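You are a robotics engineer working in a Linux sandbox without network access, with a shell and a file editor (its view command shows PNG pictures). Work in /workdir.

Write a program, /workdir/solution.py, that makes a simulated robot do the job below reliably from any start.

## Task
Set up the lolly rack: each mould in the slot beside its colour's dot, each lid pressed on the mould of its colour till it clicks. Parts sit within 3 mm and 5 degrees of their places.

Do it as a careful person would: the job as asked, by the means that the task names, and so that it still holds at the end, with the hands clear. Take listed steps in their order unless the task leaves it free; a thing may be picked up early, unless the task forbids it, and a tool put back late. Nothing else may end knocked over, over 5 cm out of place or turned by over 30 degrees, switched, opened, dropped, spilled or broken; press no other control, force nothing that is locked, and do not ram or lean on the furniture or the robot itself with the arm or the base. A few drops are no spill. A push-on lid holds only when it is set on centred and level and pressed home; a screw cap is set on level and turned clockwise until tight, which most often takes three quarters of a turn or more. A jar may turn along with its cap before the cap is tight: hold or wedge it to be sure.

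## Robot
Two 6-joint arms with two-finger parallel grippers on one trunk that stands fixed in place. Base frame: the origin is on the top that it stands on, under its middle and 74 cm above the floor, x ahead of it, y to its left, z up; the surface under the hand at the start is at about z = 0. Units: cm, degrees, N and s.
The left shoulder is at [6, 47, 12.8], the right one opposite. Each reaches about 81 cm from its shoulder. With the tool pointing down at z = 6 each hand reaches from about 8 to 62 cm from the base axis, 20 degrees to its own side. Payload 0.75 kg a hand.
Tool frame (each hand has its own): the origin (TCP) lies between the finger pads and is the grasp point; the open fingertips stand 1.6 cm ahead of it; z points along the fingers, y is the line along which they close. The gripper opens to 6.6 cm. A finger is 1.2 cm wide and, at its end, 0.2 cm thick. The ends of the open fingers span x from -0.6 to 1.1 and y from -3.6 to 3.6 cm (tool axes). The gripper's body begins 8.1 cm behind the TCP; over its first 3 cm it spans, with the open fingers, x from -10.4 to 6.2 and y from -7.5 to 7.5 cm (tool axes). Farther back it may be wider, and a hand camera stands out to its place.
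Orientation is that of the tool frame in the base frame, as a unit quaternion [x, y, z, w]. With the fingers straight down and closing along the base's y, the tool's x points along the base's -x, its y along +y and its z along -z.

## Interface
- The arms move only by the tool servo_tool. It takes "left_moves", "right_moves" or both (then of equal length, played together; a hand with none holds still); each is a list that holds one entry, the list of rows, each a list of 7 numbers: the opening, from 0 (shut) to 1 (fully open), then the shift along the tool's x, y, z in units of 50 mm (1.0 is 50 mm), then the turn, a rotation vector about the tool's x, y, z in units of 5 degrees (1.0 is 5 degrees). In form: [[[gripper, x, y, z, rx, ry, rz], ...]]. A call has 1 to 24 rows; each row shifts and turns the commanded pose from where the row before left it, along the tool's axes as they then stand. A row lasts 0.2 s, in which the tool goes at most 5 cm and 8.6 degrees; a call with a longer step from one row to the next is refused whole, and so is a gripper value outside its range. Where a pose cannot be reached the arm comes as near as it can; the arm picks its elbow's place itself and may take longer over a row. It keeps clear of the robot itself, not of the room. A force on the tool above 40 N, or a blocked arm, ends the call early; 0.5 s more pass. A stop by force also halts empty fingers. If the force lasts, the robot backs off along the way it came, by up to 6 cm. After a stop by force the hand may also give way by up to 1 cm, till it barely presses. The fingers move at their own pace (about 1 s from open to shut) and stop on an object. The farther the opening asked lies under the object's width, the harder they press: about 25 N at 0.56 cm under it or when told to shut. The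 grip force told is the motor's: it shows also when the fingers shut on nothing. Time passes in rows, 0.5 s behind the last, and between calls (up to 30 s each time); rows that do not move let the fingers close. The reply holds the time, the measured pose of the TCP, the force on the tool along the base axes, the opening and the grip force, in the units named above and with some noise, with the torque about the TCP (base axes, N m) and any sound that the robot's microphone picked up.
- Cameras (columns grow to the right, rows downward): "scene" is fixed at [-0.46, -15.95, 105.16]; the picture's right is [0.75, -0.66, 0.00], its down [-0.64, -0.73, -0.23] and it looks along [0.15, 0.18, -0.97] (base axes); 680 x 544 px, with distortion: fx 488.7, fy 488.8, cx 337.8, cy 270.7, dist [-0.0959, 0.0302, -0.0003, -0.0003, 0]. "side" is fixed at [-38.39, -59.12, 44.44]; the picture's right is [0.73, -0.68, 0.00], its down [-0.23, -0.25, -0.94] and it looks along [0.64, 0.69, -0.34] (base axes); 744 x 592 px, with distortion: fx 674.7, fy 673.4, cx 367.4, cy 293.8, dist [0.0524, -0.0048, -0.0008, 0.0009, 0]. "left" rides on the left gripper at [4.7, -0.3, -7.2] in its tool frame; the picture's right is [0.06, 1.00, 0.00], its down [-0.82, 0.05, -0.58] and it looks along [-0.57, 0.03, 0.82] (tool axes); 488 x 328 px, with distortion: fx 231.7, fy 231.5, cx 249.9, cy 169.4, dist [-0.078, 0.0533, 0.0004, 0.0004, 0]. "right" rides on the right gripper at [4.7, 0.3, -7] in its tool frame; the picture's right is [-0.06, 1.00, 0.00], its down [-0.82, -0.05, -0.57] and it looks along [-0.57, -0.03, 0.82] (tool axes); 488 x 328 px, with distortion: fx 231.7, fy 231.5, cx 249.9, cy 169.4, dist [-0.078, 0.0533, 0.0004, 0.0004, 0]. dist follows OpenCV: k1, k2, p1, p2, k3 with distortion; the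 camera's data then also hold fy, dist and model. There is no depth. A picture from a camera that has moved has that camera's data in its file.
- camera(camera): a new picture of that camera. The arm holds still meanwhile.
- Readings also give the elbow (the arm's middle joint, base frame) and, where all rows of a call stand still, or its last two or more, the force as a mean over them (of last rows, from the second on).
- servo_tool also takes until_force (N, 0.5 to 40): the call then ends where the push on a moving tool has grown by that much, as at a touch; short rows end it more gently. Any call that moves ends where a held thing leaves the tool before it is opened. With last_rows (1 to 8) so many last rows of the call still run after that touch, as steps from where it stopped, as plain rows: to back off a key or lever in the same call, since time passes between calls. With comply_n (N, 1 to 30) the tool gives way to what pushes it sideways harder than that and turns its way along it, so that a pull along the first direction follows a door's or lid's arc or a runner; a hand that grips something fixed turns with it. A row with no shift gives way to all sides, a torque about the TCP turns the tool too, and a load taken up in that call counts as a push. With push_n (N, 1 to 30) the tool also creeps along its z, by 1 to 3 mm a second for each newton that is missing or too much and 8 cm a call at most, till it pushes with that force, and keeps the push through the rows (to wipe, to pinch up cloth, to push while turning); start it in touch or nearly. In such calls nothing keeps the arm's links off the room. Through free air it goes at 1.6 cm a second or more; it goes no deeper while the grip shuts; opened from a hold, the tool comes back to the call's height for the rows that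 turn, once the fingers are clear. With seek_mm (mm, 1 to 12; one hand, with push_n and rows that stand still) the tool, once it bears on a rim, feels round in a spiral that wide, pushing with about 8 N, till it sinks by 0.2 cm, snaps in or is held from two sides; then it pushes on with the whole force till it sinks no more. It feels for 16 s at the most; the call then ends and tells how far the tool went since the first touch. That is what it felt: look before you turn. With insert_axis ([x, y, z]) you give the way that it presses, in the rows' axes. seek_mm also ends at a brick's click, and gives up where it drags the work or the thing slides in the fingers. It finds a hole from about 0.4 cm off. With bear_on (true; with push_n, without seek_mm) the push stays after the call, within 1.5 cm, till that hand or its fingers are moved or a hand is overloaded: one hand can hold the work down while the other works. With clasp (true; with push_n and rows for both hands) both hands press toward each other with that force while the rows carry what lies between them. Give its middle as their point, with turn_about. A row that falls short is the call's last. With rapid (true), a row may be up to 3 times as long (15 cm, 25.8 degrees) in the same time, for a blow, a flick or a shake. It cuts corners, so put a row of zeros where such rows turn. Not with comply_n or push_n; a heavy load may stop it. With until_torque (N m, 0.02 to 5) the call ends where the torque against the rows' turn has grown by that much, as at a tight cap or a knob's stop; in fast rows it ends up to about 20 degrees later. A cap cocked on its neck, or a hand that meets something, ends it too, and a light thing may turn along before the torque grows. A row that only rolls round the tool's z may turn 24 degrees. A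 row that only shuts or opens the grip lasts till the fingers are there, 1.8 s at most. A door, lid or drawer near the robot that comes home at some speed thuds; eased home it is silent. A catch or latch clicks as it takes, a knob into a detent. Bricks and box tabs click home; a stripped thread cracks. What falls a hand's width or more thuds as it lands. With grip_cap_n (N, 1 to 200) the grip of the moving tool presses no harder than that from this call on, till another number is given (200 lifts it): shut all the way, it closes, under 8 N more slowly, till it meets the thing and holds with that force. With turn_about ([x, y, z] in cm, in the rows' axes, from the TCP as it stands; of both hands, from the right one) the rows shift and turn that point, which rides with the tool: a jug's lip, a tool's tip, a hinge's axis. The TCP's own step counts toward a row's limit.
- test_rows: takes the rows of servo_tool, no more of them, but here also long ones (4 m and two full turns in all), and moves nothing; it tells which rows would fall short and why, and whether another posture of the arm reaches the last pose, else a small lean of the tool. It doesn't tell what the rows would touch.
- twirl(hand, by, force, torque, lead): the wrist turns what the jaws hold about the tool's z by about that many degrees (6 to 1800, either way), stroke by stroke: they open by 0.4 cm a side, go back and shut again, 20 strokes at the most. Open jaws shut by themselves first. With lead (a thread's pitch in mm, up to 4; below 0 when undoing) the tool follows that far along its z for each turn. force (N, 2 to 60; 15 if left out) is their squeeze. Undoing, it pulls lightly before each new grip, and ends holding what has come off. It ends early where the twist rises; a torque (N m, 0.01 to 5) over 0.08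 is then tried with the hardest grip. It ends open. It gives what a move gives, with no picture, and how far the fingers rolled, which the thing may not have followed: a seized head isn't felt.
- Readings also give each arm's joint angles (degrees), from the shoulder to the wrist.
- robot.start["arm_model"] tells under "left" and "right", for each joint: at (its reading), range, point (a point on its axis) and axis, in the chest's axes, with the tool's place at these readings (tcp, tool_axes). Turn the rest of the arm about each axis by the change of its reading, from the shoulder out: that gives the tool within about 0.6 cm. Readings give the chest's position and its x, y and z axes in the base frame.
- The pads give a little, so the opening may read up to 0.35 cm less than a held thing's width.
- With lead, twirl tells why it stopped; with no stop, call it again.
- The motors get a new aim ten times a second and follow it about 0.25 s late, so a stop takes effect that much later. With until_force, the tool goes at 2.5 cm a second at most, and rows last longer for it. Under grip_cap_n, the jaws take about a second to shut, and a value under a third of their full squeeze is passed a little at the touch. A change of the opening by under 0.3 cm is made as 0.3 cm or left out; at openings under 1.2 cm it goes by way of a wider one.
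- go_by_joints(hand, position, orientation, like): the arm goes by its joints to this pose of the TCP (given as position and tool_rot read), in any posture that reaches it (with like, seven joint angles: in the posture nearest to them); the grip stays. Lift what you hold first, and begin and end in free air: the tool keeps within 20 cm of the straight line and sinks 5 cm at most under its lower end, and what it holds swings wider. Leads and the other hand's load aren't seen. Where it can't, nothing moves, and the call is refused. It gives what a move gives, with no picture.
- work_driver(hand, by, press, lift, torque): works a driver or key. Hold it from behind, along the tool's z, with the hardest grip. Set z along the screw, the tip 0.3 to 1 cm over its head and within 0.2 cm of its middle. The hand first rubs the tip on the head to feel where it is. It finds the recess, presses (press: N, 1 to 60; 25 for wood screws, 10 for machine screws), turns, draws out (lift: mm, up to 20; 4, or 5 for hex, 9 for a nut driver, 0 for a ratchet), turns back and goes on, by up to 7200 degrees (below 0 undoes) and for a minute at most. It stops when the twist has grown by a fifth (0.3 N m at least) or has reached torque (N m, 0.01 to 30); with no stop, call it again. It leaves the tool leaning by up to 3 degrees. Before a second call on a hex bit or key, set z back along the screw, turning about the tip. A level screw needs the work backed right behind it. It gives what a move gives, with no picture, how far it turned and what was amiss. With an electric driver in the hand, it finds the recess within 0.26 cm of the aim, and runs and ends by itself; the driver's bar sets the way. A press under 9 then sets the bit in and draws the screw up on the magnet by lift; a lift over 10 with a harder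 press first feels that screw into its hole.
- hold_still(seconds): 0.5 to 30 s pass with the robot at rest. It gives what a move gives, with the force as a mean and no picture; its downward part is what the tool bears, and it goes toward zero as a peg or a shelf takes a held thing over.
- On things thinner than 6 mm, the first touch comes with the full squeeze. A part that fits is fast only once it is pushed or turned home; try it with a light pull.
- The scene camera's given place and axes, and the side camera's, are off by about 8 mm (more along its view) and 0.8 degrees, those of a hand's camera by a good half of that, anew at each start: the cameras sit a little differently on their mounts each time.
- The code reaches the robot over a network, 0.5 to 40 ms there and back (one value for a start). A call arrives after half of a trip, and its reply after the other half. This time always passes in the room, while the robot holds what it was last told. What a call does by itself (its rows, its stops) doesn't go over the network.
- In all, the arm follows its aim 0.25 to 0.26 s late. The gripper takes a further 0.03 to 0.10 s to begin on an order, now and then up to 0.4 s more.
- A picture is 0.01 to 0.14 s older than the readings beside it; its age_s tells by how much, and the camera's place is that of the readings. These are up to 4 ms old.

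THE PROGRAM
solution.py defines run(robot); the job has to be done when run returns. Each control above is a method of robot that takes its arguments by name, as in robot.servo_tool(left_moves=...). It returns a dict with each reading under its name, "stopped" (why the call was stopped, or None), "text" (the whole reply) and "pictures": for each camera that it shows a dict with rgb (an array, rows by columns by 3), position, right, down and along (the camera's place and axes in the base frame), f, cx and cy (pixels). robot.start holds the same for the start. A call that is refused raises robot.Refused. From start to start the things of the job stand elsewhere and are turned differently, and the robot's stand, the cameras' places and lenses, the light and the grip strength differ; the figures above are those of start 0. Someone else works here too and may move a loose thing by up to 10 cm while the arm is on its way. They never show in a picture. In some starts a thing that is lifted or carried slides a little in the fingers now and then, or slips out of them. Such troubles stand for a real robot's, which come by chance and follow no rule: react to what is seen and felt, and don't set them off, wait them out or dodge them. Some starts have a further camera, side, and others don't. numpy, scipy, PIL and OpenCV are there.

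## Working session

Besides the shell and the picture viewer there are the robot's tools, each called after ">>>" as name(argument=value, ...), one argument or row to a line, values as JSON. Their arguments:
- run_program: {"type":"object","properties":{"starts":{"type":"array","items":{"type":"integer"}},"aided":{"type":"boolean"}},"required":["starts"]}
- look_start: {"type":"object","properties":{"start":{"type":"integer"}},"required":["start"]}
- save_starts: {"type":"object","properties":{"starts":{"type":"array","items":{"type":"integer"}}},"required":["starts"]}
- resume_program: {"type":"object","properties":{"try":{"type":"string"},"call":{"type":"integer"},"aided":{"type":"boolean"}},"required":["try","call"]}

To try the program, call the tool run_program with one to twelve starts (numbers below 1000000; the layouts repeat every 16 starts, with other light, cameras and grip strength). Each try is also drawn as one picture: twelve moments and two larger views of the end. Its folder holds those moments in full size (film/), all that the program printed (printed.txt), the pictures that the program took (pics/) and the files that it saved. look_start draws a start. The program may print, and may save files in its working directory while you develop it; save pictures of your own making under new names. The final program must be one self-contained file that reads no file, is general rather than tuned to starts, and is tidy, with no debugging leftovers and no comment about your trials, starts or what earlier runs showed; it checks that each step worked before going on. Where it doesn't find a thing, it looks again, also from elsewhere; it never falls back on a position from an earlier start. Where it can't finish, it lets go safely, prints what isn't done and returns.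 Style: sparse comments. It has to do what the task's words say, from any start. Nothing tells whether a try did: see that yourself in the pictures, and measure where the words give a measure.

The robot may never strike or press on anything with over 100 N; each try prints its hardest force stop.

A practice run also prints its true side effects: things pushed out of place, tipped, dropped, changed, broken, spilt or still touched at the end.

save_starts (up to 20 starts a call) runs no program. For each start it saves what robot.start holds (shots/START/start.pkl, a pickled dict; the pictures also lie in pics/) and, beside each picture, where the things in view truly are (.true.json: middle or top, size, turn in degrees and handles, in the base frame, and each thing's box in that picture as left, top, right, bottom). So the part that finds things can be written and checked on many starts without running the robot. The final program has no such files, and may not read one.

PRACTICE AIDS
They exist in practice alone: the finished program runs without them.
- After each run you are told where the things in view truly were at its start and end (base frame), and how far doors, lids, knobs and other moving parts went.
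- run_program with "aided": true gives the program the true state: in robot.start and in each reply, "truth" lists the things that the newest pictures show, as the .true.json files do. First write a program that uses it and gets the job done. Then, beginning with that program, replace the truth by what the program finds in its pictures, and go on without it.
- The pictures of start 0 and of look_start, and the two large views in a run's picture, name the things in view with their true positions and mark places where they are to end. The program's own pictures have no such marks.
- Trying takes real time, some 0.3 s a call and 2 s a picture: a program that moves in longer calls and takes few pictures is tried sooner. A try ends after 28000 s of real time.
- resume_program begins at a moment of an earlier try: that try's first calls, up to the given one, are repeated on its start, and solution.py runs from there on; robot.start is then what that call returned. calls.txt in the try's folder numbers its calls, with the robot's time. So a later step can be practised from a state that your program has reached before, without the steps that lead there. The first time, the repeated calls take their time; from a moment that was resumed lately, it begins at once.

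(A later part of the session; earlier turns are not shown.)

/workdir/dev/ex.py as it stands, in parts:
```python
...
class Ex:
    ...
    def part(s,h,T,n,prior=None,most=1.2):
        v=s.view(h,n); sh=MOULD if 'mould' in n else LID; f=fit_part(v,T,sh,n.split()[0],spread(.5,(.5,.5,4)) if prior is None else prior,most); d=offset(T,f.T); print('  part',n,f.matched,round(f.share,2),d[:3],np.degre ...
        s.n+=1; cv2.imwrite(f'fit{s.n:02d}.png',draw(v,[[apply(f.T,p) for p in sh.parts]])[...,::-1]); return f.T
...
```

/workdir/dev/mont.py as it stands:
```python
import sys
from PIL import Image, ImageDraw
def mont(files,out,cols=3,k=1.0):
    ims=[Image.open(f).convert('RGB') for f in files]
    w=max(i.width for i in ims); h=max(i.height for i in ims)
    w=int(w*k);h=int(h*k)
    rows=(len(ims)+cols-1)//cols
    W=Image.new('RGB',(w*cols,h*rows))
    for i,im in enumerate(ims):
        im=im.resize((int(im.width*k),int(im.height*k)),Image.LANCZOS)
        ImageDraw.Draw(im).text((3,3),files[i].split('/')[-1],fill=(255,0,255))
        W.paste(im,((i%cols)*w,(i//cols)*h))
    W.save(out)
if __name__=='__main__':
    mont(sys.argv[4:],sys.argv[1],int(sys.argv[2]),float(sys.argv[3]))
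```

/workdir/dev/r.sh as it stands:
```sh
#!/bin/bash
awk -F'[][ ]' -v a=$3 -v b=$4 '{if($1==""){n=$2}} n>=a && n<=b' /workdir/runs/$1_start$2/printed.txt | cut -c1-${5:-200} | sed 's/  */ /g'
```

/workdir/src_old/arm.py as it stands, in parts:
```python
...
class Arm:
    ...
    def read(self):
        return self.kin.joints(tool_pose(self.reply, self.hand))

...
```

```bash
cd /workdir; dev/r.sh 019 65 223 334 200 | grep -vE "rack (left|right|scene) True|holder|leaflet|neigh" | head -90
```

```text
[223 382s] survey bm:13,-24/86 ym:36,25/2 rm:21,27/1 bl:35,-24/103 gl:48,-38/97 yl:24,-37/105 rl:42,-31/8 
[223 382s] plan yellow mould pick L Hx-21 > fit
[227 393s] locate yellow mould q 0.89 (array([36.39, 24.52, 4.47]), 4) 0.97 true [36.2, 24.5, 4.4] yaw 92.0 tilt 0
[227 393s] see red mould q 0.97 [-0.31 0.23 -0.31 -0.01 -0.23 -0.65] 
[227 393s] plan yellow mould pick L Hx-21 > fit
[229 395s] see yellow mould q 0.85 [ 0.02 -0.03 0.09 0.06 -0.03 0.05] 
[229 395s] see red mould q 0.95 [ 0.02 -0.07 0.11 0.14 -0.14 -0.23] 
[231 397s] see yellow mould q 0.83 [ 0.01 -0.01 -0.01 0.08 0.08 -0.07] 
[233 399s] see yellow mould q 0.67 [ 0. 0. -0.01 -0.05 0.13 -0.16] 
[234 401s] shut 5.10
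[236 404s] held yellow mould q 0.82 w 5.10 change [ 0.04 0.07 -0.04 0.46 -4.34 -0.01] vs Hx-28 [-0.05 -0.04 -0.14 0.25 2.56 0.04] true [36.2, 24.2, 15.3] yaw 93.0 tilt 0
[236 404s] plan yellow mould hand over R Tx75 > hand over L Hx-21 > fit
[240 416s] held yellow mould q 0.79 w 5.10 change [-0.03 0.03 0.08 -0.01 -0.11 -0.03] vs Hx-28 [-0.08 -0.01 -0.06 0.24 2.44 0. ] true [22.3, 17.1, 13.4] yaw 1.0 tilt 35
[244 423s] see yellow mould q 0.96 [ 0.03 0.19 -0.39 -5.17 0.02 -1.17] 
[247 428s] settle 2 calls [0.02 0.12 0.14] -> [-0.02 -0.11 0.22 -0.82 0.11 0.09]
[248 428s] see yellow mould q 0.96 [ 0.03 0.05 -0.04 -0.67 -0.33 -0.39] 
[250 431s] settle 1 calls [0.19 0.13 0.35] -> [ 0. -0.05 0.05 -0.3 0.31 0.16]
[251 431s] see yellow mould q 0.93 [-0.01 -0.08 0.06 0.76 0.18 0.32] 
[253 434s] settle 1 calls [-0.1 0.27 0.16] -> [-0.02 0.04 0.11 -0.35 0.24 -0.15]
[254 434s] see yellow mould q 0.92 [ 0.01 -0.12 0.09 2.08 0.15 0.28] 
[255 436s] shut 4.03
Setback with the yellow mould: the fingers did not close on it as they should.
[265 454s] held yellow mould q 0.86 w 5.10 change [ 0. 0. -0.02 -0.02 0.02 0.06] vs Hx-28 [-0.08 -0.01 -0.08 0.22 2.47 0.06] true [26.6, 52.1, 27.8] yaw -90.0 tilt 25
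[267 455s] survey bm:13,-25/86 ym:26,52/25 rm:21,27/1 bl:35,-24/103 gl:48,-38/97 yl:24,-38/105 rl:42,-31/8 
[267 455s] plan yellow mould hand over R Tx75 > hand over L Hx-21 > fit
[269 464s] held yellow mould q 0.75 w 5.10 change [-0.26 -0. 0.56 0.03 2.35 -0.6 ] vs Hx-21 [-0.27 -0.01 0.51 0.23 -2.18 -0.56] true [22.5, 16.6, 13.3] yaw 1.0 tilt 38
[272 471s] see yellow mould q 0.97 [ 0.01 0.07 -0.39 -4.65 -0.33 -0.78] 
[274 474s] settle 1 calls [0.06 0.04 0.15] -> [-0.08 -0.07 0.14 -0.33 0.51 0.2 ]
[275 474s] see yellow mould q 0.96 [-0.01 0.17 -0.06 -0.64 -0.55 -0.56] 
[277 477s] settle 1 calls [0.21 0.11 0.19] -> [ 0.04 -0.03 0.11 -0.28 0.4 0.01]
[278 477s] see yellow mould q 0.97 [0. 0.02 0.04 0.29 0.5 0.59] 
[282 483s] settle 3 calls [-0.09 0.15 0.25] -> [-0. -0.13 0.27 -0.97 0.25 -0.16]
[283 483s] see yellow mould q 0.93 [ 0.02 -0.1 0.01 1.32 0.16 0.36] 
[285 486s] settle 1 calls [ 0.14 0.14 -0.1 ] -> [ 0.02 0.14 -0.14 -0.05 0.22 0.08]
[286 486s] see yellow mould q 0.95 [-0.02 -0.05 0.02 0.63 -0.24 -0.09] 
[287 488s] shut 4.05
Setback with the yellow mould: the fingers did not close on it as they should.
[297 506s] held yellow mould q 0.88 w 5.10 change [-0.01 0. 0.02 -0.1 2.26 0.35] vs Hx-21 [-0.28 -0.01 0.53 0.12 0.08 -0.22] true [26.5, 52.1, 27.2] yaw -89.0 tilt 21
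[299 507s] survey bm:13,-24/86 ym:26,52/20 rm:21,27/1 bl:35,-24/103 gl:48,-38/97 yl:24,-38/105 rl:42,-31/8 
[299 507s] plan yellow mould fit
[301 515s] held yellow mould q 0.77 w 5.10 change [-0.12 0.01 0.3 0.19 0.02 0.14] vs Hx-21 [-0.4 0. 0.82 0.31 0.09 -0.08] true [29.0, -7.9, 14.4] yaw -13.0 tilt 2
[309 526s] settle 7 calls [-0.15 -0.17 -0.06] -> [ 0.05 -0.05 0.59 0.46 -0.04 -0.1 ]
[310 526s] held yellow mould q 0.79 w 5.10 change [ 0. 0. -0.01 -0.02 0.02 0.09] vs Hx-21 [-0.4 0. 0.81 0.29 0.11 0.01] true [29.2, -7.9, 13.8] yaw -13.0 tilt 1
[317 536s] settle 7 calls [ 0.02 -0.05 0.59] -> [-0.07 -0.07 -0.08 0.72 0.12 -0.13]
[318 536s] held yellow mould q 0.78 w 5.10 change [-0.01 -0. 0.01 0. 0.02 -0.02] vs Hx-21 [-0.41 0. 0.83 0.29 0.13 -0.01] true [29.1, -8.0, 13.0] yaw -13.0 tilt 1
[319 537s] down z 17.4 F [ 2.3 -3.9 8.3] off [ 0.09 -0.14 0.44 -0.43 -0.18 0.12]
[320 539s] down z 16.7 F [-1. 0.8 1.9] off [ 0.08 -0.14 1.13 -1.13 -0.61 0.12]
[323 547s] held yellow mould q 0.87 w 5.10 change [-0.01 0. -0.04 0.16 1.2 0.06] vs Hx-21 [-0.41 0. 0.78 0.45 1.33 0.05] true [26.5, 51.9, 26.8] yaw -90.0 tilt 19
[325 554s] STOPPED stopped in row 7 (left hand): the held thing left the tool; the commanded pose is now the measured one
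Setback with the yellow mould: the left arm was stopped: stopped in row 7 (left hand): the held thing left the tool; the commanded pose is now the measured one.
[334 571s] survey bm:13,-25/86 ym:30,-4/88 rm:21,27/1 bl:35,-25/103 gl:48,-38/97 yl:24,-38/105 rl:42,-31/8 
[334 571s] plan red mould pick L Hy-14 > fit
```

```bash
cd /workdir; dev/r.sh 019 68 139 270 200 | grep -vE "rack (left|right|scene) True|holder|leaflet|neigh" | head -70
```

```text
[139 254s] survey ym:35,11/0 rm:35,34/0 bl:27,-17/103 gl:41,-28/103 yl:14,-29/102 rl:35,-21/102 
[139 254s] plan yellow mould pick L Hy0 > fit
[142 262s] locate yellow mould q 0.92 (array([35.48, 12.29, 13.33]), 0) 2.47 true [35.6, 11.6, 12.6] yaw -55.0 tilt 0
[142 262s] plan yellow mould pick L Hy0 > fit
[145 265s] see yellow mould q 0.97 [ 0.15 -0.15 -0.59 0.21 0.13 -0.27] 
[148 270s] settle 2 calls [ 0.22 -0.14 -0.29] -> [ 0.01 -0.01 -0.16 0.69 0.63 -0.04]
[149 270s] see yellow mould q 0.95 [-0.04 -0.01 -0.05 0.1 0.06 -0.2 ] 
[151 274s] settle 1 calls [ 0.15 -0.16 -0.25] -> [-0.01 0.02 -0.24 0.62 0.51 0.08]
[152 274s] see yellow mould q 0.88 [ 0.01 -0.03 -0.05 -0. 0.15 0.28] 
[153 274s] shut 2.65
[155 276s] held yellow mould q 0.78 w 2.65 change [ 0.06 0.02 0.09 0.5 0.02 -0.24] vs Hy0 [ 0.01 -0.01 -0.09 0.52 -0.69 -0.42] true [35.6, 11.6, 15.4] yaw -55.0 tilt 0
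[155 276s] plan yellow mould fit
[157 280s] held yellow mould q 0.76 w 2.65 change [-0. -0.02 -0. -0.07 0.01 0.38] vs Hy0 [ 0.01 -0.03 -0.09 0.44 -0.67 -0.05] true [27.6, 3.1, 15.5] yaw -141.0 tilt 0
[165 292s] settle 7 calls [ 0.25 -0.15 -0.3 ] -> [ 0.05 -0.07 0.05 0.28 0.33 0.1 ]
[166 292s] held yellow mould q 0.78 w 2.65 change [-0. -0.01 0. -0.03 0.01 -0.16] vs Hy0 [ 0.01 -0.04 -0.09 0.42 -0.66 -0.21] true [27.5, 2.9, 13.2] yaw -141.0 tilt 0
[167 294s] down z 16.7 F [ 0.6 -1. 5.5] off [ 0.07 -0.12 0.38 -0.29 -0.2 -0.13]
[168 295s] down z 16.0 F [0. 1.5 9.4] off [ 0.06 -0.12 1.05 -1.04 -0.53 -0. ]
[172 305s] held yellow mould q 0.89 w 2.65 change [ 0.01 0.01 -0.03 0.09 0.42 -0.21] vs Hy0 [ 0.02 -0.03 -0.12 0.51 -0.25 -0.42] true [24.9, 51.0, 27.8] yaw 0.0 tilt 1
[175 311s] held yellow mould q 0.77 w 2.65 change [-0.01 0. 0. 0.33 -0.03 0.09] vs Hy0 [ 0.01 -0.03 -0.12 0.84 -0.28 -0.32] true [27.6, 3.0, 15.7] yaw -141.0 tilt 1
[183 322s] settle 7 calls [ 0.23 -0.15 -0.45] -> [ 0.09 -0.17 0.26 -0.09 0.12 -0.1 ]
[184 322s] held yellow mould q 0.77 w 2.65 change [ 0. 0. -0.01 -0.07 -0.01 0.18] vs Hy0 [ 0.01 -0.03 -0.13 0.77 -0.28 -0.14] true [27.5, 2.9, 13.5] yaw -141.0 tilt 0
[191 332s] settle 7 calls [ 0.11 -0.19 0.32] -> [ 0.17 -0.12 0.24 0.17 0.29 0.01]
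[192 332s] held yellow mould q 0.79 w 2.65 change [-0. 0. -0. 0.05 -0.01 0.02] vs Hy0 [ 0.01 -0.03 -0.13 0.82 -0.29 -0.13] true [27.5, 2.9, 13.4] yaw -141.0 tilt 0
[195 336s] settle 3 calls [ 0.14 -0.09 0.17] -> [-0. -0.04 -0.02 0.79 0.55 0.04]
[196 336s] held yellow mould q 0.79 w 2.65 change [-0.01 0. 0.01 0.06 -0.01 -0.18] vs Hy0 [ 0. -0.02 -0.12 0.87 -0.3 -0.31] true [27.4, 2.9, 13.2] yaw -141.0 tilt 1
[197 338s] down z 16.6 F [-0.1 -0.1 1.9] off [ 0.09 -0.19 0.4 -0.62 -0.29 -0.15]
[198 340s] down z 15.9 F [-1. 0.9 7.9] off [ 0.05 -0.19 1.08 -1.24 -0.7 0.02]
[202 348s] held yellow mould q 0.89 w 2.65 change [ 0. -0.01 -0.01 -0.21 0.38 -0.12] vs Hy0 [ 0. -0.03 -0.13 0.66 0.08 -0.43] true [24.9, 51.0, 27.7] yaw 0.0 tilt 1
[205 354s] held yellow mould q 0.84 w 2.63 change [ 0. -0.01 1.21 -0.63 0.29 0. ] vs Hy0 [ 0.01 -0.04 1.08 0.03 0.36 -0.43] true [27.3, 3.0, 14.5] yaw -141.0 tilt 1
[213 366s] settle 7 calls [ 0.23 -0.24 -0.09] -> [ 0.23 -0.34 0.48 0.28 -0.01 0.09]
[214 366s] held yellow mould q 0.84 w 2.63 change [ 0. 0. -0.01 0.02 -0. -0.02] vs Hy0 [ 0.01 -0.04 1.07 0.05 0.35 -0.45] true [27.5, 2.8, 13.7] yaw -141.0 tilt 0
[222 377s] settle 7 calls [ 0.12 -0.26 -0.47] -> [ 0.01 -0.14 0.25 0.34 0.28 0.09]
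[223 377s] held yellow mould q 0.85 w 2.63 change [-0. -0. 0. -0.03 -0. 0.07] vs Hy0 [ 0.01 -0.04 1.08 0.02 0.35 -0.38] true [27.3, 3.0, 13.4] yaw -141.0 tilt 0
[224 379s] down z 17.8 F [-0.2 -2.2 3. ] off [ 0.14 -0.24 0.34 -0.35 -0.46 -0.03]
[225 380s] down z 17.1 F [-2.3 3. 3.1] off [ 0.07 -0.12 1.02 -1.33 -0.73 -0.04]
Setback with the yellow mould: it does not go home.
[232 391s] held yellow mould q 0.89 w 2.65 change [ 0.02 -0.01 -0.03 -0.11 0.3 0.23] vs Hy0 [ 0.03 -0.04 1.04 -0.09 0.65 -0.15] true [24.6, 51.3, 26.6] yaw 1.0 tilt 0
[234 392s] survey ym:24,52/0 rm:35,34/0 bl:27,-17/103 gl:41,-28/103 yl:14,-29/102 rl:35,-21/102 
[234 392s] plan yellow mould fit
[237 401s] held yellow mould q 0.86 w 2.65 change [-0.02 0. 0.02 0.14 -0.02 -0.2 ] vs Hy0 [ 0.01 -0.04 1.07 0.05 0.63 -0.35] true [27.5, 2.9, 15.8] yaw -141.0 tilt 0
[245 412s] settle 7 calls [ 0.01 -0.19 -0.38] -> [ 0.04 -0.08 0.19 0.49 -0.06 0.08]
[246 412s] held yellow mould q 0.85 w 2.65 change [-0. 0. 0. 0.02 -0.02 -0.15] vs Hy0 [ 0.01 -0.04 1.07 0.06 0.61 -0.49] true [27.5, 2.8, 13.4] yaw -141.0 tilt 0
[253 422s] settle 7 calls [ 0.01 -0.13 0.2 ] -> [ 0.02 -0.01 0.08 0.48 0.16 -0.12]
[254 422s] held yellow mould q 0.86 w 2.65 change [-0. -0. 0.01 0. -0.01 -0.05] vs Hy0 [ 0. -0.04 1.07 0.07 0.6 -0.54] true [27.5, 2.9, 13.3] yaw -141.0 tilt 1
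[255 424s] down z 17.8 F [ 1. -2.7 3.9] off [ 0.05 -0.04 0.37 -0.38 -0.35 -0.06]
[256 425s] down z 17.1 F [ 1.9 -2.5 12.5] off [ 0.05 -0.12 1.03 -1.01 -0.64 -0.12]
[260 434s] held yellow mould q 0.91 w 2.65 change [ 0.02 0. -0.05 0.78 0.09 0.32] vs Hy0 [ 0.02 -0.04 1.02 0.85 0.7 -0.22] true [24.6, 51.2, 26.6] yaw 0.0 tilt 1
[261 438s] STOPPED stopped in row 15 (left hand): the held thing left the tool; the commanded pose is now the measured one
[261 438s] heard: thud
Setback with the yellow mould: the left arm was stopped: stopped in row 15 (left hand): the held thing left the tool; the commanded pose is now the measured one.
[270 450s] survey ym:36,27/86 rm:35,34/0 bl:27,-17/103 gl:41,-28/103 yl:14,-29/102 rl:35,-21/102 
[270 450s] plan red mould pick L Hy0 > fit
```

```bash
cd /workdir; dev/r.sh 019 68 128 200 200 | grep -E "rack|MOVED|down"; dev/r.sh 019 68 478 506 200 | grep -E "rack|MOVED|down|held|settle";  python3 dev/mont.py dev/a.png 2 1.6 runs/019_start68/ov/{166_left,196_left,254_left}.jpg runs/019_start65/ov/318_left.jpg; grep -n "def \|^wrap" dev/harness.py | head -50
```

```text
[139 254s] rack scene True share 0.98 n 159 moved [ 0.01 -0.06 0.05 -0.02 -0. 0.23]
[142 262s] rack left True share 0.97 n 152 moved [ 0.06 -0.05 0.09 -0.14 0.07 -0.18]
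[145 265s] rack left True share 1.00 n 168 moved [ 0.02 0. 0.02 -0.22 0.03 -0.03]
[157 280s] rack left True share 1.00 n 75 moved [-0.03 -0.19 0.09 -0.26 0.27 0.03]
[166 292s] rack left True share 0.96 n 71 moved [-0.03 -0.08 0.06 -0.18 0.24 -0.04]
[167 294s] down z 16.7 F [ 0.6 -1. 5.5] off [ 0.07 -0.12 0.38 -0.29 -0.2 -0.13]
[168 295s] down z 16.0 F [0. 1.5 9.4] off [ 0.06 -0.12 1.05 -1.04 -0.53 -0. ]
[175 311s] rack left True share 1.00 n 74 moved [ 0. -0.12 0.08 -0.15 0.28 0.01]
[184 322s] rack left True share 0.96 n 74 moved [-0.01 0.03 0.07 -0.21 0.22 -0.1 ]
[192 332s] rack left True share 0.88 n 64 moved [ 0.01 -0.02 0.11 -0.23 0.24 -0.09]
[196 336s] rack left True share 0.93 n 68 moved [-0.02 0.03 0.03 -0.16 0.21 -0.03]
[197 338s] down z 16.6 F [-0.1 -0.1 1.9] off [ 0.09 -0.19 0.4 -0.62 -0.29 -0.15]
[198 340s] down z 15.9 F [-1. 0.9 7.9] off [ 0.05 -0.19 1.08 -1.24 -0.7 0.02]
[480 774s] rack right True share 0.97 n 60 moved [-0.22 0.02 -0.01 0.18 -0.2 0.06]
[480 774s] held yellow mould q 0.81 w 2.65 change [ 0. -0. -0.01 -0.12 0.01 -0.09] vs Hy14 [ 0.03 0.11 0.06 -0.46 -2.46 -0.06] true [27.5, 2.8, 15.7] yaw -141.0 tilt 1
[488 785s] settle 7 calls [ 0.01 0.01 -0.34] -> [ 0.19 -0.13 0.02 -0.36 0.03 -0.19]
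[489 785s] rack right True share 0.89 n 62 moved [-0.09 0.02 -0.04 0.1 -0.2 0.1 ]
[489 785s] held yellow mould q 0.81 w 2.65 change [-0.01 -0.01 0. -0.02 -0.02 -0.02] vs Hy14 [ 0.03 0.11 0.06 -0.48 -2.48 -0.08] true [27.4, 2.8, 13.2] yaw -141.0 tilt 1
[493 791s] settle 4 calls [ 0.17 -0.07 0.01] -> [ 0.03 -0.01 -0.07 -0.09 0.22 0.1 ]
[494 791s] rack right True share 0.97 n 59 moved [ 0. 0.04 -0.05 0.21 -0.09 0.01]
[494 791s] held yellow mould q 0.82 w 2.65 change [-0. 0.01 0. 0.23 -0.02 -0.08] vs Hy14 [ 0.02 0.12 0.06 -0.25 -2.5 -0.17] true [27.3, 2.9, 13.1] yaw -141.0 tilt 1
[495 793s] down z 16.8 F [1.2 3.7 1.3] off [ 0.02 0.11 -0.2 0.2 0.07 0.16]
[496 794s] down z 16.1 F [-0.2 0.7 -0.7] off [ 0. 0.06 -0.53 -0.08 0.22 0.11]
[497 796s] down z 14.1 F [0.9 4.5 0.6] off [ 0.07 0.03 -0.25 -0.1 0.12 0.02]
[498 798s] down z 11.8 F [ 0. -0.7 -2.3] off [ 0.1 -0.05 -0.12 0.15 -0. -0.28]
[499 800s] down z 10.1 F [0.4 0.5 0. ] off [ 0.07 0.03 -0.06 0.21 0.17 0.02]
[502 803s] rack right True share 0.93 n 115 moved [-0.05 0.01 -0.04 0.07 -0.15 0.08]
[506 810s] rack scene True share 0.99 n 147 moved [-0. 0.01 0.07 0.01 -0.02 -0.11]
10:def tru(p):
13:def P(*a): print('[%d %.0fs]'%(S['calls'],S['job'].world.link.reply.get('clock',0)),*a,flush=True)
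14:def deg(d): return np.r_[d[:3],np.degrees(d[3:])]
15:def flush():
25:def mark(v,shape,T):
29:def wrap(cls,name,after=None,before=None):
32:    def g(self,*a,**k):
38:def gname(g): return '%s%s%d'%('H' if g.head else 'T','x' if g.across else 'y',g.pitch)
39:def after_call(s,r,c,name,**k):
47:def before_call(s,name,**k): S['calls']+=1
48:wrap(Link,'call',after_call,before_call)
49:def state():
54:def after_look(s,v,c,name):
60:wrap(Finder,'look',after_look)
63:def finit(self,*a,**k): _init(self,*a,**k); LF['f']=self
65:def after_rack(s,r,c,v,*a):
68:wrap(Finder,'see_rack',after_rack,lambda s,v,*a:s.world.calibration.expect(v)[0])
69:def after_fix(s,r,c,v,t,w): mark(v,t.shape,t.T); (v.name!='scene' or not r) and P('  ',t.shape.name,r,'share %.2f'%LF['f'].share,deg(offset(c,t.T)))
70:wrap(Finder,'see_fixture',after_fix,lambda s,v,t,w:t.T.copy())
71:def after_follow(s,r,c,v,p,*a,**k):
74:wrap(Finder,'follow',after_follow,lambda s,v,p,*a,**k:p.T.copy())
75:def after_loc(s,r,c,v,p):
78:wrap(Finder,'locate',after_loc,lambda s,v,p:p.T)
79:def after_held(s,r,c,v,a):
81:wrap(Finder,'see_held',after_held,lambda s,v,a:a.grip.copy())
82:def after_survey(s,v,c):
87:wrap(Finder,'survey',after_survey)
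88:def after_plan(s,r,c,p,t=None): P('plan',p,r and ' > '.join('%s %s %s%s'%(k,a.hand[0].upper(),gname(g),' roll%d+%.1f'%d if k=='pick' and any(d) else '') if k!='fit' else 'fit' for k,a,g,d in r))
89:wrap(Planner,'plan',after_plan)
90:wrap(Arm,'set_jaws',lambda s,r,c,o: o==0 and P('   shut %.2f'%r))
91:def after_lean(s,r,c,T,pt,n): P('   lean',n,'F',s.force,'off',deg(offset(T,s.T)),'h %.2f'%((s.T@s.grip)[2,3]-S['job'].world.seat(s.part.colour)[2,3]))
92:wrap(Arm,'lean',after_lean)
93:def after_straight(s,r,c,T,*a,**k):
95:wrap(Arm,'straight',after_straight)
96:def after_settle(s,r,c,T,within,point=np.zeros(3),**k):
98:wrap(Arm,'settle',after_settle,lambda s,T,within,point=np.zeros(3),**k:(S['calls'],offset(T@pose(p=point),s.T@pose(p=point))[:3]))
99:def run(robot):
```

View /workdir/dev/a.png

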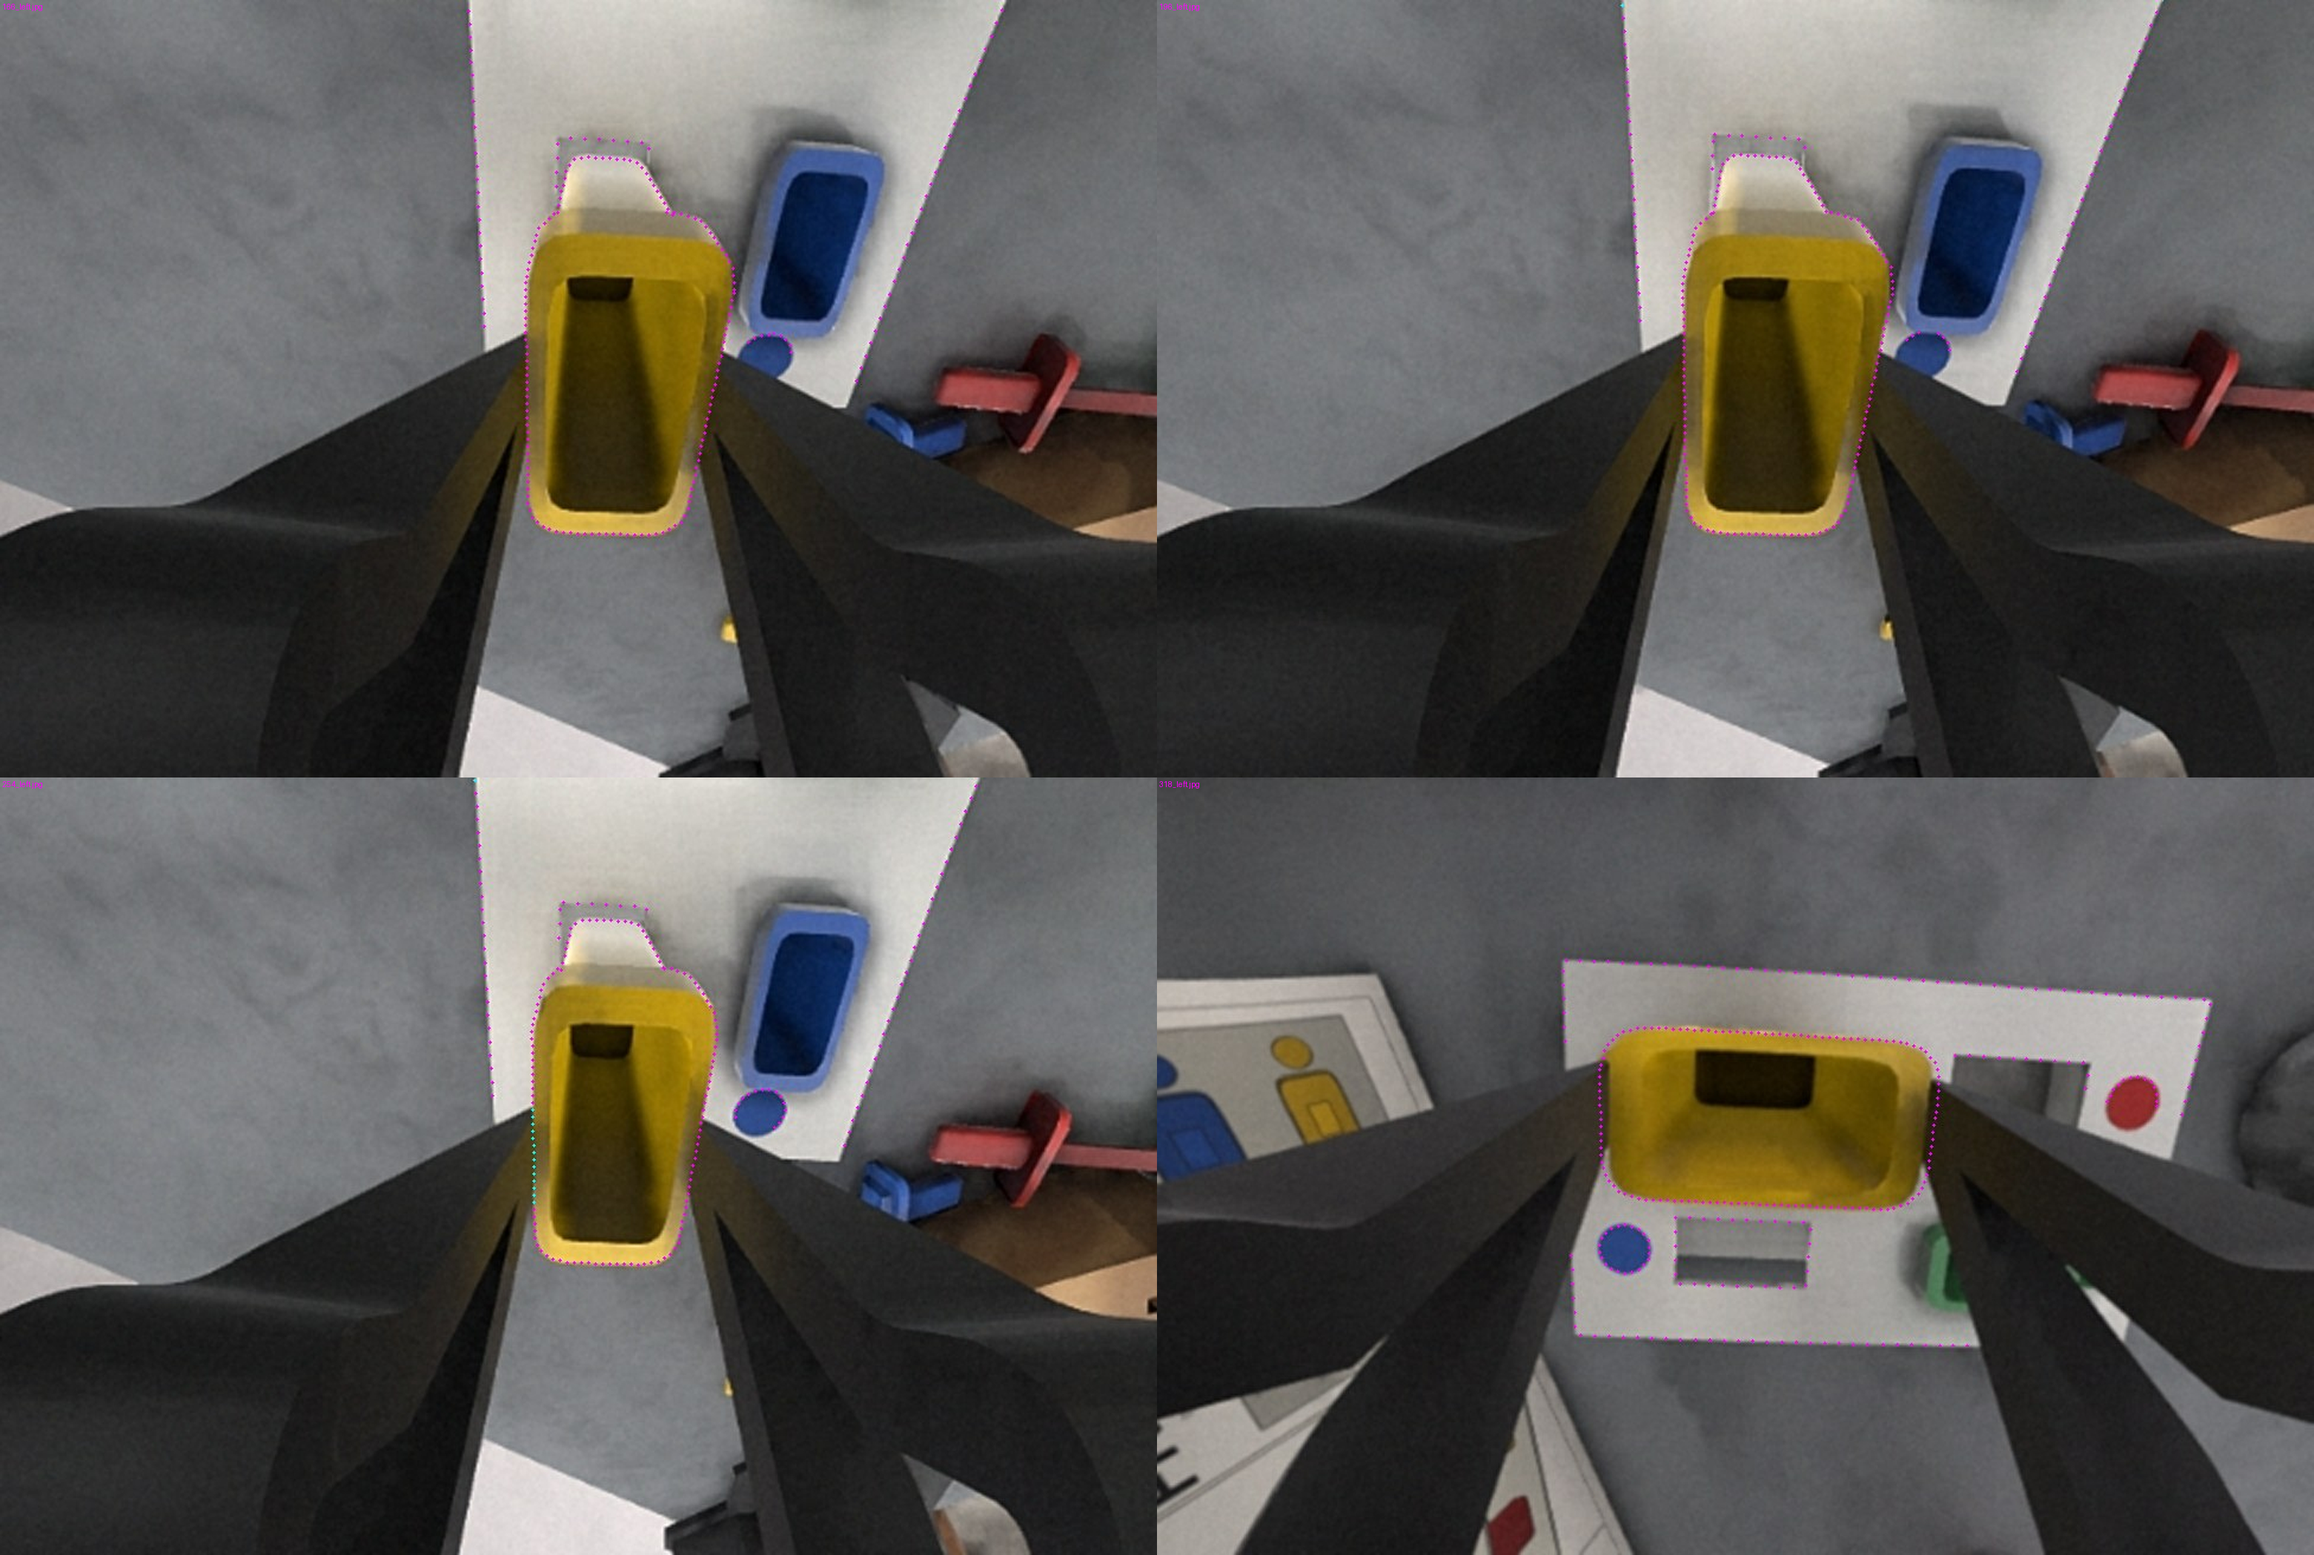

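```bash
cd /workdir; cat > dev/ms.py <<'E'
import glob,re,sys,numpy as np
rows=[]
for f in sorted(glob.glob('/workdir/runs/0%s_start*/printed.txt'%sys.argv[1])):
    L=open(f).read().splitlines(); part=None; 
    for i,l in enumerate(L):
        m=re.search(r'plan (\w+ \w+) fit',l)
        if m: part=m[1]
        m=re.search(r'held (\w+ \w+) q .* vs (\S+)',l)
        if m: part,g=m[1],m[2]
        if 'down z' in l and 'down z' not in L[i-1] and part and 'mould' in part:
            j=i; 
            while 'down z' in L[j]: j+=1
            offs=[list(map(float,re.search(r'off \[(.*)\]',x)[1].split())) for x in L[i:j]]
            rows.append((f.split('/')[-2],part,g,j-i,offs[0][:3],l.split()[0]))
print(len(rows),'mould descents;',sum(r[3]<5 for r in rows),'short')
for r in rows:
    if r[3]<5: print(r)
ok=np.array([r[4] for r in rows if r[3]>=5]); print('ok lateral',np.percentile(np.hypot(ok[:,0],ok[:,1]),[50,75,90,98]),'z',np.percentile(ok[:,2],[2,10,50,90,98]))
E
python3 dev/ms.py '1[6-9]'; sed -n 1,95p src/arm.py
```

```text
273 mould descents; 85 short
('016_start12', 'green mould', 'Hy0', 3, [-0.08, -0.08, 0.05], '[99')
('016_start12', 'green mould', 'Hy0', 2, [-0.09, 0.16, 0.34], '[134')
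('016_start12', 'yellow mould', 'Hy14', 2, [-0.04, 0.06, 0.12], '[189')
('016_start12', 'yellow mould', 'Hy14', 1, [-0.14, -0.11, -0.03], '[192')
('016_start12', 'red mould', 'Hy7', 3, [0.11, -0.1, -0.02], '[273')
('016_start12', 'red mould', 'Hy0', 2, [-0.02, 0.05, 0.34], '[322')
('016_start12', 'red mould', 'Hy0', 2, [0.02, 0.1, 0.36], '[344')
('016_start13', 'yellow mould', 'Hy0', 2, [-0.06, -0.09, 0.38], '[132')
('016_start2', 'blue mould', 'Hy0', 2, [0.16, -0.19, 0.39], '[72')
('016_start2', 'blue mould', 'Hy0', 2, [0.17, -0.19, 0.37], '[82')
('016_start2', 'red mould', 'Hy0', 2, [-0.11, -0.04, -0.05], '[307')
('016_start2', 'red mould', 'Hy0', 2, [-0.03, -0.02, 0.38], '[341')
('016_start21', 'red mould', 'Hy7', 3, [0.04, 0.07, -0.09], '[279')
('016_start21', 'red mould', 'Hy0', 2, [0.11, -0.09, 0.14], '[336')
('016_start22', 'blue mould', 'Hx7', 2, [0.03, 0.08, 0.39], '[76')
('016_start22', 'yellow mould', 'Hy7', 3, [-0.09, 0.12, -0.09], '[183')
('016_start22', 'red mould', 'Hx14', 3, [0.1, -0.07, -0.08], '[248')
('016_start22', 'red mould', 'Hy7', 3, [0.1, 0.01, 0.23], '[275')
('016_start24', 'blue mould', 'Hx-21', 3, [-0.02, 0.07, -0.04], '[56')
('016_start24', 'green mould', 'Hx7', 3, [-0.09, 0.02, -0.07], '[170')
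('016_start24', 'red mould', 'Hx-21', 3, [-0.12, 0.06, -0.06], '[269')
('016_start30', 'blue mould', 'Hx0', 3, [-0.11, 0.01, -0.13], '[53')
('016_start30', 'green mould', 'Hx0', 3, [-0.0, -0.13, -0.17], '[107')
('016_start30', 'yellow mould', 'Hx7', 3, [-0.12, -0.02, 0.18], '[169')
('016_start30', 'red mould', 'Hx0', 3, [0.09, 0.08, -0.22], '[218')
('016_start4', 'blue mould', 'Hx7', 2, [0.0, 0.16, 0.44], '[70')
('016_start4', 'blue mould', 'Hx7', 2, [0.04, 0.14, 0.42], '[112')
('016_start4', 'yellow mould', 'Hy0', 2, [-0.02, 0.0, 0.37], '[262')
('017_start37', 'red mould', 'Hy7', 1, [0.18, 0.19, 0.03], '[204')
('017_start37', 'red mould', 'Hy7', 2, [0.05, 0.08, 0.1], '[206')
('017_start38', 'yellow mould', 'Hy7', 3, [-0.1, -0.03, 0.08], '[134')
('017_start40', 'blue mould', 'Hx-21', 1, [-0.16, -0.21, -0.11], '[56')
('017_start40', 'blue mould', 'Hx-21', 2, [-0.01, -0.25, 0.24], '[59')
('017_start40', 'green mould', 'Hx7', 3, [0.04, 0.01, 0.1], '[135')
('017_start44', 'green mould', 'Hy-7', 3, [-0.1, 0.03, -0.06], '[88')
('017_start44', 'red mould', 'Hy0', 3, [-0.01, -0.06, -0.06], '[199')
('017_start46', 'blue mould', 'Hx0', 3, [-0.06, 0.05, 0.12], '[49')
('017_start46', 'green mould', 'Hx0', 3, [0.01, 0.05, 0.0], '[100')
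('017_start46', 'yellow mould', 'Hx7', 3, [0.03, -0.03, -0.11], '[153')
('017_start46', 'red mould', 'Hx0', 1, [-0.07, 0.13, -0.0], '[207')
('017_start46', 'red mould', 'Hx0', 2, [-0.03, -0.05, 0.08], '[209')
('018_start48', 'green mould', 'Hy0', 3, [0.05, 0.03, 0.01], '[103')
('018_start48', 'red mould', 'Hy7', 2, [0.06, 0.01, 0.17], '[215')
('018_start52', 'blue mould', 'Hx7', 2, [-0.06, 0.1, 0.4], '[68')
('018_start52', 'blue mould', 'Hx7', 2, [-0.05, 0.06, 0.37], '[84')
('018_start52', 'blue mould', 'Hx7', 2, [-0.02, 0.05, 0.37], '[97')
('018_start52', 'blue mould', 'Hx7', 2, [-0.05, 0.07, 0.37], '[118')
('018_start52', 'blue mould', 'Hx7', 2, [-0.0, -0.05, 0.36], '[128')
('018_start52', 'blue mould', 'Hy7', 1, [0.21, 0.08, 0.17], '[334')
('018_start52', 'blue mould', 'Hy7', 2, [0.17, 0.11, 0.12], '[337')
('018_start53', 'red mould', 'Hy-7', 3, [-0.0, -0.09, -0.01], '[261')
('018_start62', 'blue mould', 'Hx0', 1, [-0.08, 0.14, -0.16], '[53')
('018_start62', 'blue mould', 'Hx0', 2, [-0.07, 0.07, 0.11], '[55')
('018_start62', 'green mould', 'Hx0', 3, [-0.13, 0.01, -0.14], '[108')
('018_start62', 'yellow mould', 'Hx7', 3, [-0.09, -0.09, -0.14], '[159')
('018_start62', 'red mould', 'Hx0', 1, [-0.14, -0.06, -0.12], '[209')
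('018_start62', 'red mould', 'Hx0', 2, [-0.1, -0.03, 0.13], '[211')
('018_start63', 'yellow mould', 'Hy0', 3, [-0.09, 0.07, -0.11], '[180')
('019_start65', 'blue mould', 'Ty-75', 3, [0.04, -0.02, 0.01], '[178')
('019_start65', 'yellow mould', 'Hx-21', 2, [0.09, -0.14, 0.44], '[319')
('019_start65', 'yellow mould', 'Hx-21', 2, [-0.06, -0.03, 0.46], '[820')
('019_start65', 'yellow mould', 'Hx-21', 2, [-0.07, -0.06, 0.45], '[837')
('019_start65', 'yellow mould', 'Hx-21', 3, [0.05, 0.02, -0.0], '[844')
('019_start68', 'yellow mould', 'Hy0', 2, [0.07, -0.12, 0.38], '[167')
('019_start68', 'yellow mould', 'Hy0', 2, [0.09, -0.19, 0.4], '[197')
('019_start68', 'yellow mould', 'Hy0', 2, [0.14, -0.24, 0.34], '[224')
('019_start68', 'yellow mould', 'Hy0', 2, [0.05, -0.04, 0.37], '[255')
('019_start68', 'yellow mould', 'Hy14', 2, [0.05, 0.13, 0.36], '[379')
('019_start69', 'red mould', 'Hy7', 3, [0.03, -0.04, -0.16], '[190')
('019_start70', 'yellow mould', 'Hy7', 1, [0.12, 0.1, -0.1], '[112')
('019_start70', 'yellow mould', 'Hy7', 2, [0.07, 0.04, 0.15], '[114')
('019_start72', 'blue mould', 'Hx-21', 3, [-0.08, 0.08, 0.12], '[56')
('019_start72', 'green mould', 'Hx7', 1, [-0.16, -0.06, 0.05], '[125')
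('019_start72', 'green mould', 'Hx7', 2, [0.04, -0.01, 0.23], '[127')
('019_start76', 'green mould', 'Hy0', 2, [0.19, 0.26, 0.4], '[251')
('019_start76', 'yellow mould', 'Hy7', 2, [0.11, 0.2, 0.39], '[315')
('019_start76', 'yellow mould', 'Hy7', 2, [0.13, 0.29, 0.39], '[331')
('019_start76', 'yellow mould', 'Hy7', 2, [0.15, 0.25, 0.37], '[355')
('019_start76', 'yellow mould', 'Hy14', 2, [0.03, 0.12, 0.42], '[376')
('019_start76', 'yellow mould', 'Hy14', 2, [0.08, 0.21, 0.38], '[386')
('019_start76', 'red mould', 'Hx0', 3, [-0.14, -0.0, -0.08], '[449')
('019_start76', 'red mould', 'Hy0', 2, [0.13, 0.23, 0.39], '[487')
('019_start79', 'yellow mould', 'Hy0', 1, [0.2, -0.06, -0.03], '[288')
('019_start79', 'yellow mould', 'Hy0', 2, [0.23, 0.13, 0.04], '[291')
('019_start79', 'yellow mould', 'Hy0', 2, [0.14, 0.2, 0.31], '[356')
ok lateral [0.0728011  0.10665192 0.14067609 0.19259924] z [-0.6626 -0.48   -0.1     0.126   0.2904]
from calib import *


class Link:
    """Calls the robot and keeps its latest readings."""

    def __init__(self, robot):
        self.robot, self.skew = robot, {h: np.eye(4) for h in HANDS}
        self.note(robot.start)

    def note(self, reply):
        self.reply, self.tools = reply, {h: tool_pose(reply, h) @ self.skew[h] for h in HANDS}

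    def agree(self, hand, tool):
        """Makes the readings of a tool's pose agree with the one that goes with a picture."""
        self.skew[hand] = inv(tool_pose(self.reply, hand)) @ tool
        self.note(self.reply)

    def call(self, name, **arguments):
        try:
            reply = getattr(self.robot, name)(**arguments)
        except self.robot.Refused as refusal:
            raise Trouble("%s was refused: %s" % (name, refusal)) from None
        if name != "camera":
            self.note(reply)
        return reply


class Arm:
    """Moves one arm in terms of its true posture, making up for the sag and the friction of its joints."""

    GIVE = np.array([0.15, 0.17, 0.15, 0.45, 0.48, 0.5]) / 100  # degrees for each N cm on a joint
    SCATTER = np.array([0.05, 0.16, 0.12, 0.07, 0.07, 0.07])  # degrees by which a nudged joint misses

    def __init__(self, link, calibration, hand):
        self.link, self.calibration, self.hand = link, calibration, hand
        self.kin = calibration.arms[hand]
        self.command, self.synced = link.tools[hand], False
        self.opening = self.width
        self.part = self.grasp = self.grip = None
        self.heard, self.calibrated = "", False
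        # For each joint, command less reading = lag . (direction, direction * load, load, 1).
        self.lag = np.array([(0.2, 0, 0, 0), (0.5, 0.55, -1.1, 0), (0.35, 0.15, -0.4, 0),
                             (0.25, 0, 0, 0), (0.33, 0, 0, 0), (0.35, 0, 0, 0)], float)
        self.doubt = np.array([np.diag([0.15, s, 2 * s, 0.15]) ** 2 for s in (0.01, 0.2, 0.15, 0.2, 0.2, 0.01)])

    @property
    def reply(self):
        return self.link.reply

    @property
    def width(self):
        return self.reply[self.hand + "_grip_width"]

    @property
    def fingers(self):
        """The hand's boxes; pads that give make the opening read less than it is."""
        return gripper(max(self.width, self.grasp.width - 0.1) if self.part else self.width)

    @property
    def force(self):
        return np.array(self.reply.get(self.hand + "_mean force", self.reply[self.hand + "_ft_force"]))

    @property
    def clicked(self):
        return "snap" in self.heard or "click" in self.heard

    @property
    def T(self):
        return self.calibration.true(self.hand, self.link.tools[self.hand])

    @property
    def q(self):
        return self.kin.joints(self.T)

    def terms(self, q, direction):
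        load = self.kin.load(q)
        return np.stack([direction, direction * np.abs(load), load, np.ones(6)], 1)

    def aim(self, q, direction=np.zeros(6), more=0.0):
        """The commanded pose that brings the arm to the true posture q, its joints turning in these directions."""
        q = self.calibration.reading(self.hand, q)
        return self.kin.forward(q + (self.lag * self.terms(q, direction)).sum(1) + more)

    def learn(self, command, direction, moved):
        read = self.kin.joints(self.link.tools[self.hand])
        terms, seen = self.terms(read, direction), self.kin.joints(command) - read
        for j in np.flatnonzero(moved & (np.abs(seen) < 4)):
            gain = self.doubt[j] @ terms[j] / (terms[j] @ self.doubt[j] @ terms[j] + 0.2 ** 2)
            self.lag[j] += gain * (seen[j] - self.lag[j] @ terms[j])
            self.doubt[j] -= 0.9 * np.outer(gain, terms[j] @ self.doubt[j])

    def play(self, poses):
        """Sends commanded poses as rows."""
        steps = [self.command]
```

```bash
cd /workdir; cat > dev/ms2.py <<'E'
import glob,re,sys,numpy as np
np.set_printoptions(precision=2,suppress=True)
R={'mould':[],'lid':[]}
for f in sorted(glob.glob('/workdir/runs/0%s_start*/printed.txt'%sys.argv[1])):
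    L=[l for l in open(f).read().splitlines() if not re.search('heard|MOVED',l)]; part=None
    for i,l in enumerate(L):
        m=re.search(r'held (\w+ \w+) q .* vs (\S+)',l)
        if m: part,g=m[1],m[2]
        if 'down z' in l and 'down z' not in L[i-1] and part:
            j=i
            while 'down z' in L[j]: j+=1
            offs=np.array([list(map(float,re.search(r'off \[(.*)\]',x)[1].split())) for x in L[i:j]])
            z=[float(re.search(r'z ([\d.]+)',x)[1]) for x in L[i:j]]
            if j-i>=2 and z[0]>14: R[part.split()[1]].append((offs[:2],j-i,f.split('/')[-2],l.split()[0]))
for k,v in R.items():
    a=np.array([x[0] for x in v]); blocked=(a[:,1,2]>0.5)
    print(k,len(a),'blocked',blocked.sum())
    for name,s in (('ok',~blocked),('blocked',blocked)):
        if s.any(): print(' ',name,'rms1',a[s,0].std(0),'rms2',a[s,1].std(0),'rms diff',(a[s,1]-a[s,0]).std(0),'mean',a[s,0].mean(0))
E
python3 dev/ms2.py '1[6-9]'; sed -n 91,98p dev/harness.py
```

```text
mould 224 blocked 36
  ok rms1 [0.06 0.07 0.24 0.23 0.16 0.12] rms2 [0.06 0.08 0.23 0.22 0.15 0.12] rms diff [0.05 0.06 0.15 0.19 0.13 0.14] mean [ 0.    0.   -0.14  0.1   0.04  0.01]
  blocked rms1 [0.08 0.14 0.11 0.44 0.14 0.15] rms2 [0.09 0.18 0.11 1.13 0.19 0.14] rms diff [0.06 0.09 0.04 0.72 0.17 0.16] mean [ 0.04  0.04  0.35 -0.04 -0.22  0.03]
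lid 223 blocked 1
  ok rms1 [0.06 0.07 0.23 0.26 0.15 0.13] rms2 [0.07 0.08 0.23 0.24 0.15 0.14] rms diff [0.06 0.08 0.2  0.23 0.16 0.17] mean [ 0.    0.   -0.16  0.06  0.08 -0.  ]
  blocked rms1 [0. 0. 0. 0. 0. 0.] rms2 [0. 0. 0. 0. 0. 0.] rms diff [0. 0. 0. 0. 0. 0.] mean [ 0.06  0.05  0.13  0.06 -0.11  0.04]
def after_lean(s,r,c,T,pt,n): P('   lean',n,'F',s.force,'off',deg(offset(T,s.T)),'h %.2f'%((s.T@s.grip)[2,3]-S['job'].world.seat(s.part.colour)[2,3]))
wrap(Arm,'lean',after_lean)
def after_straight(s,r,c,T,*a,**k):
    if sys._getframe(2).f_code.co_name in('lower','leave'): P('   down z %.1f'%T[2,3],'F',s.force,'off',deg(offset(T,s.T)))
wrap(Arm,'straight',after_straight)
def after_settle(s,r,c,T,within,point=np.zeros(3),**k):
    if S['calls']>c[0]: P('   settle',S['calls']-c[0],'calls',c[1],'->',deg(offset(T@pose(p=point),s.T@pose(p=point))))
wrap(Arm,'settle',after_settle,lambda s,T,within,point=np.zeros(3),**k:(S['calls'],offset(T@pose(p=point),s.T@pose(p=point))[:3]))
```

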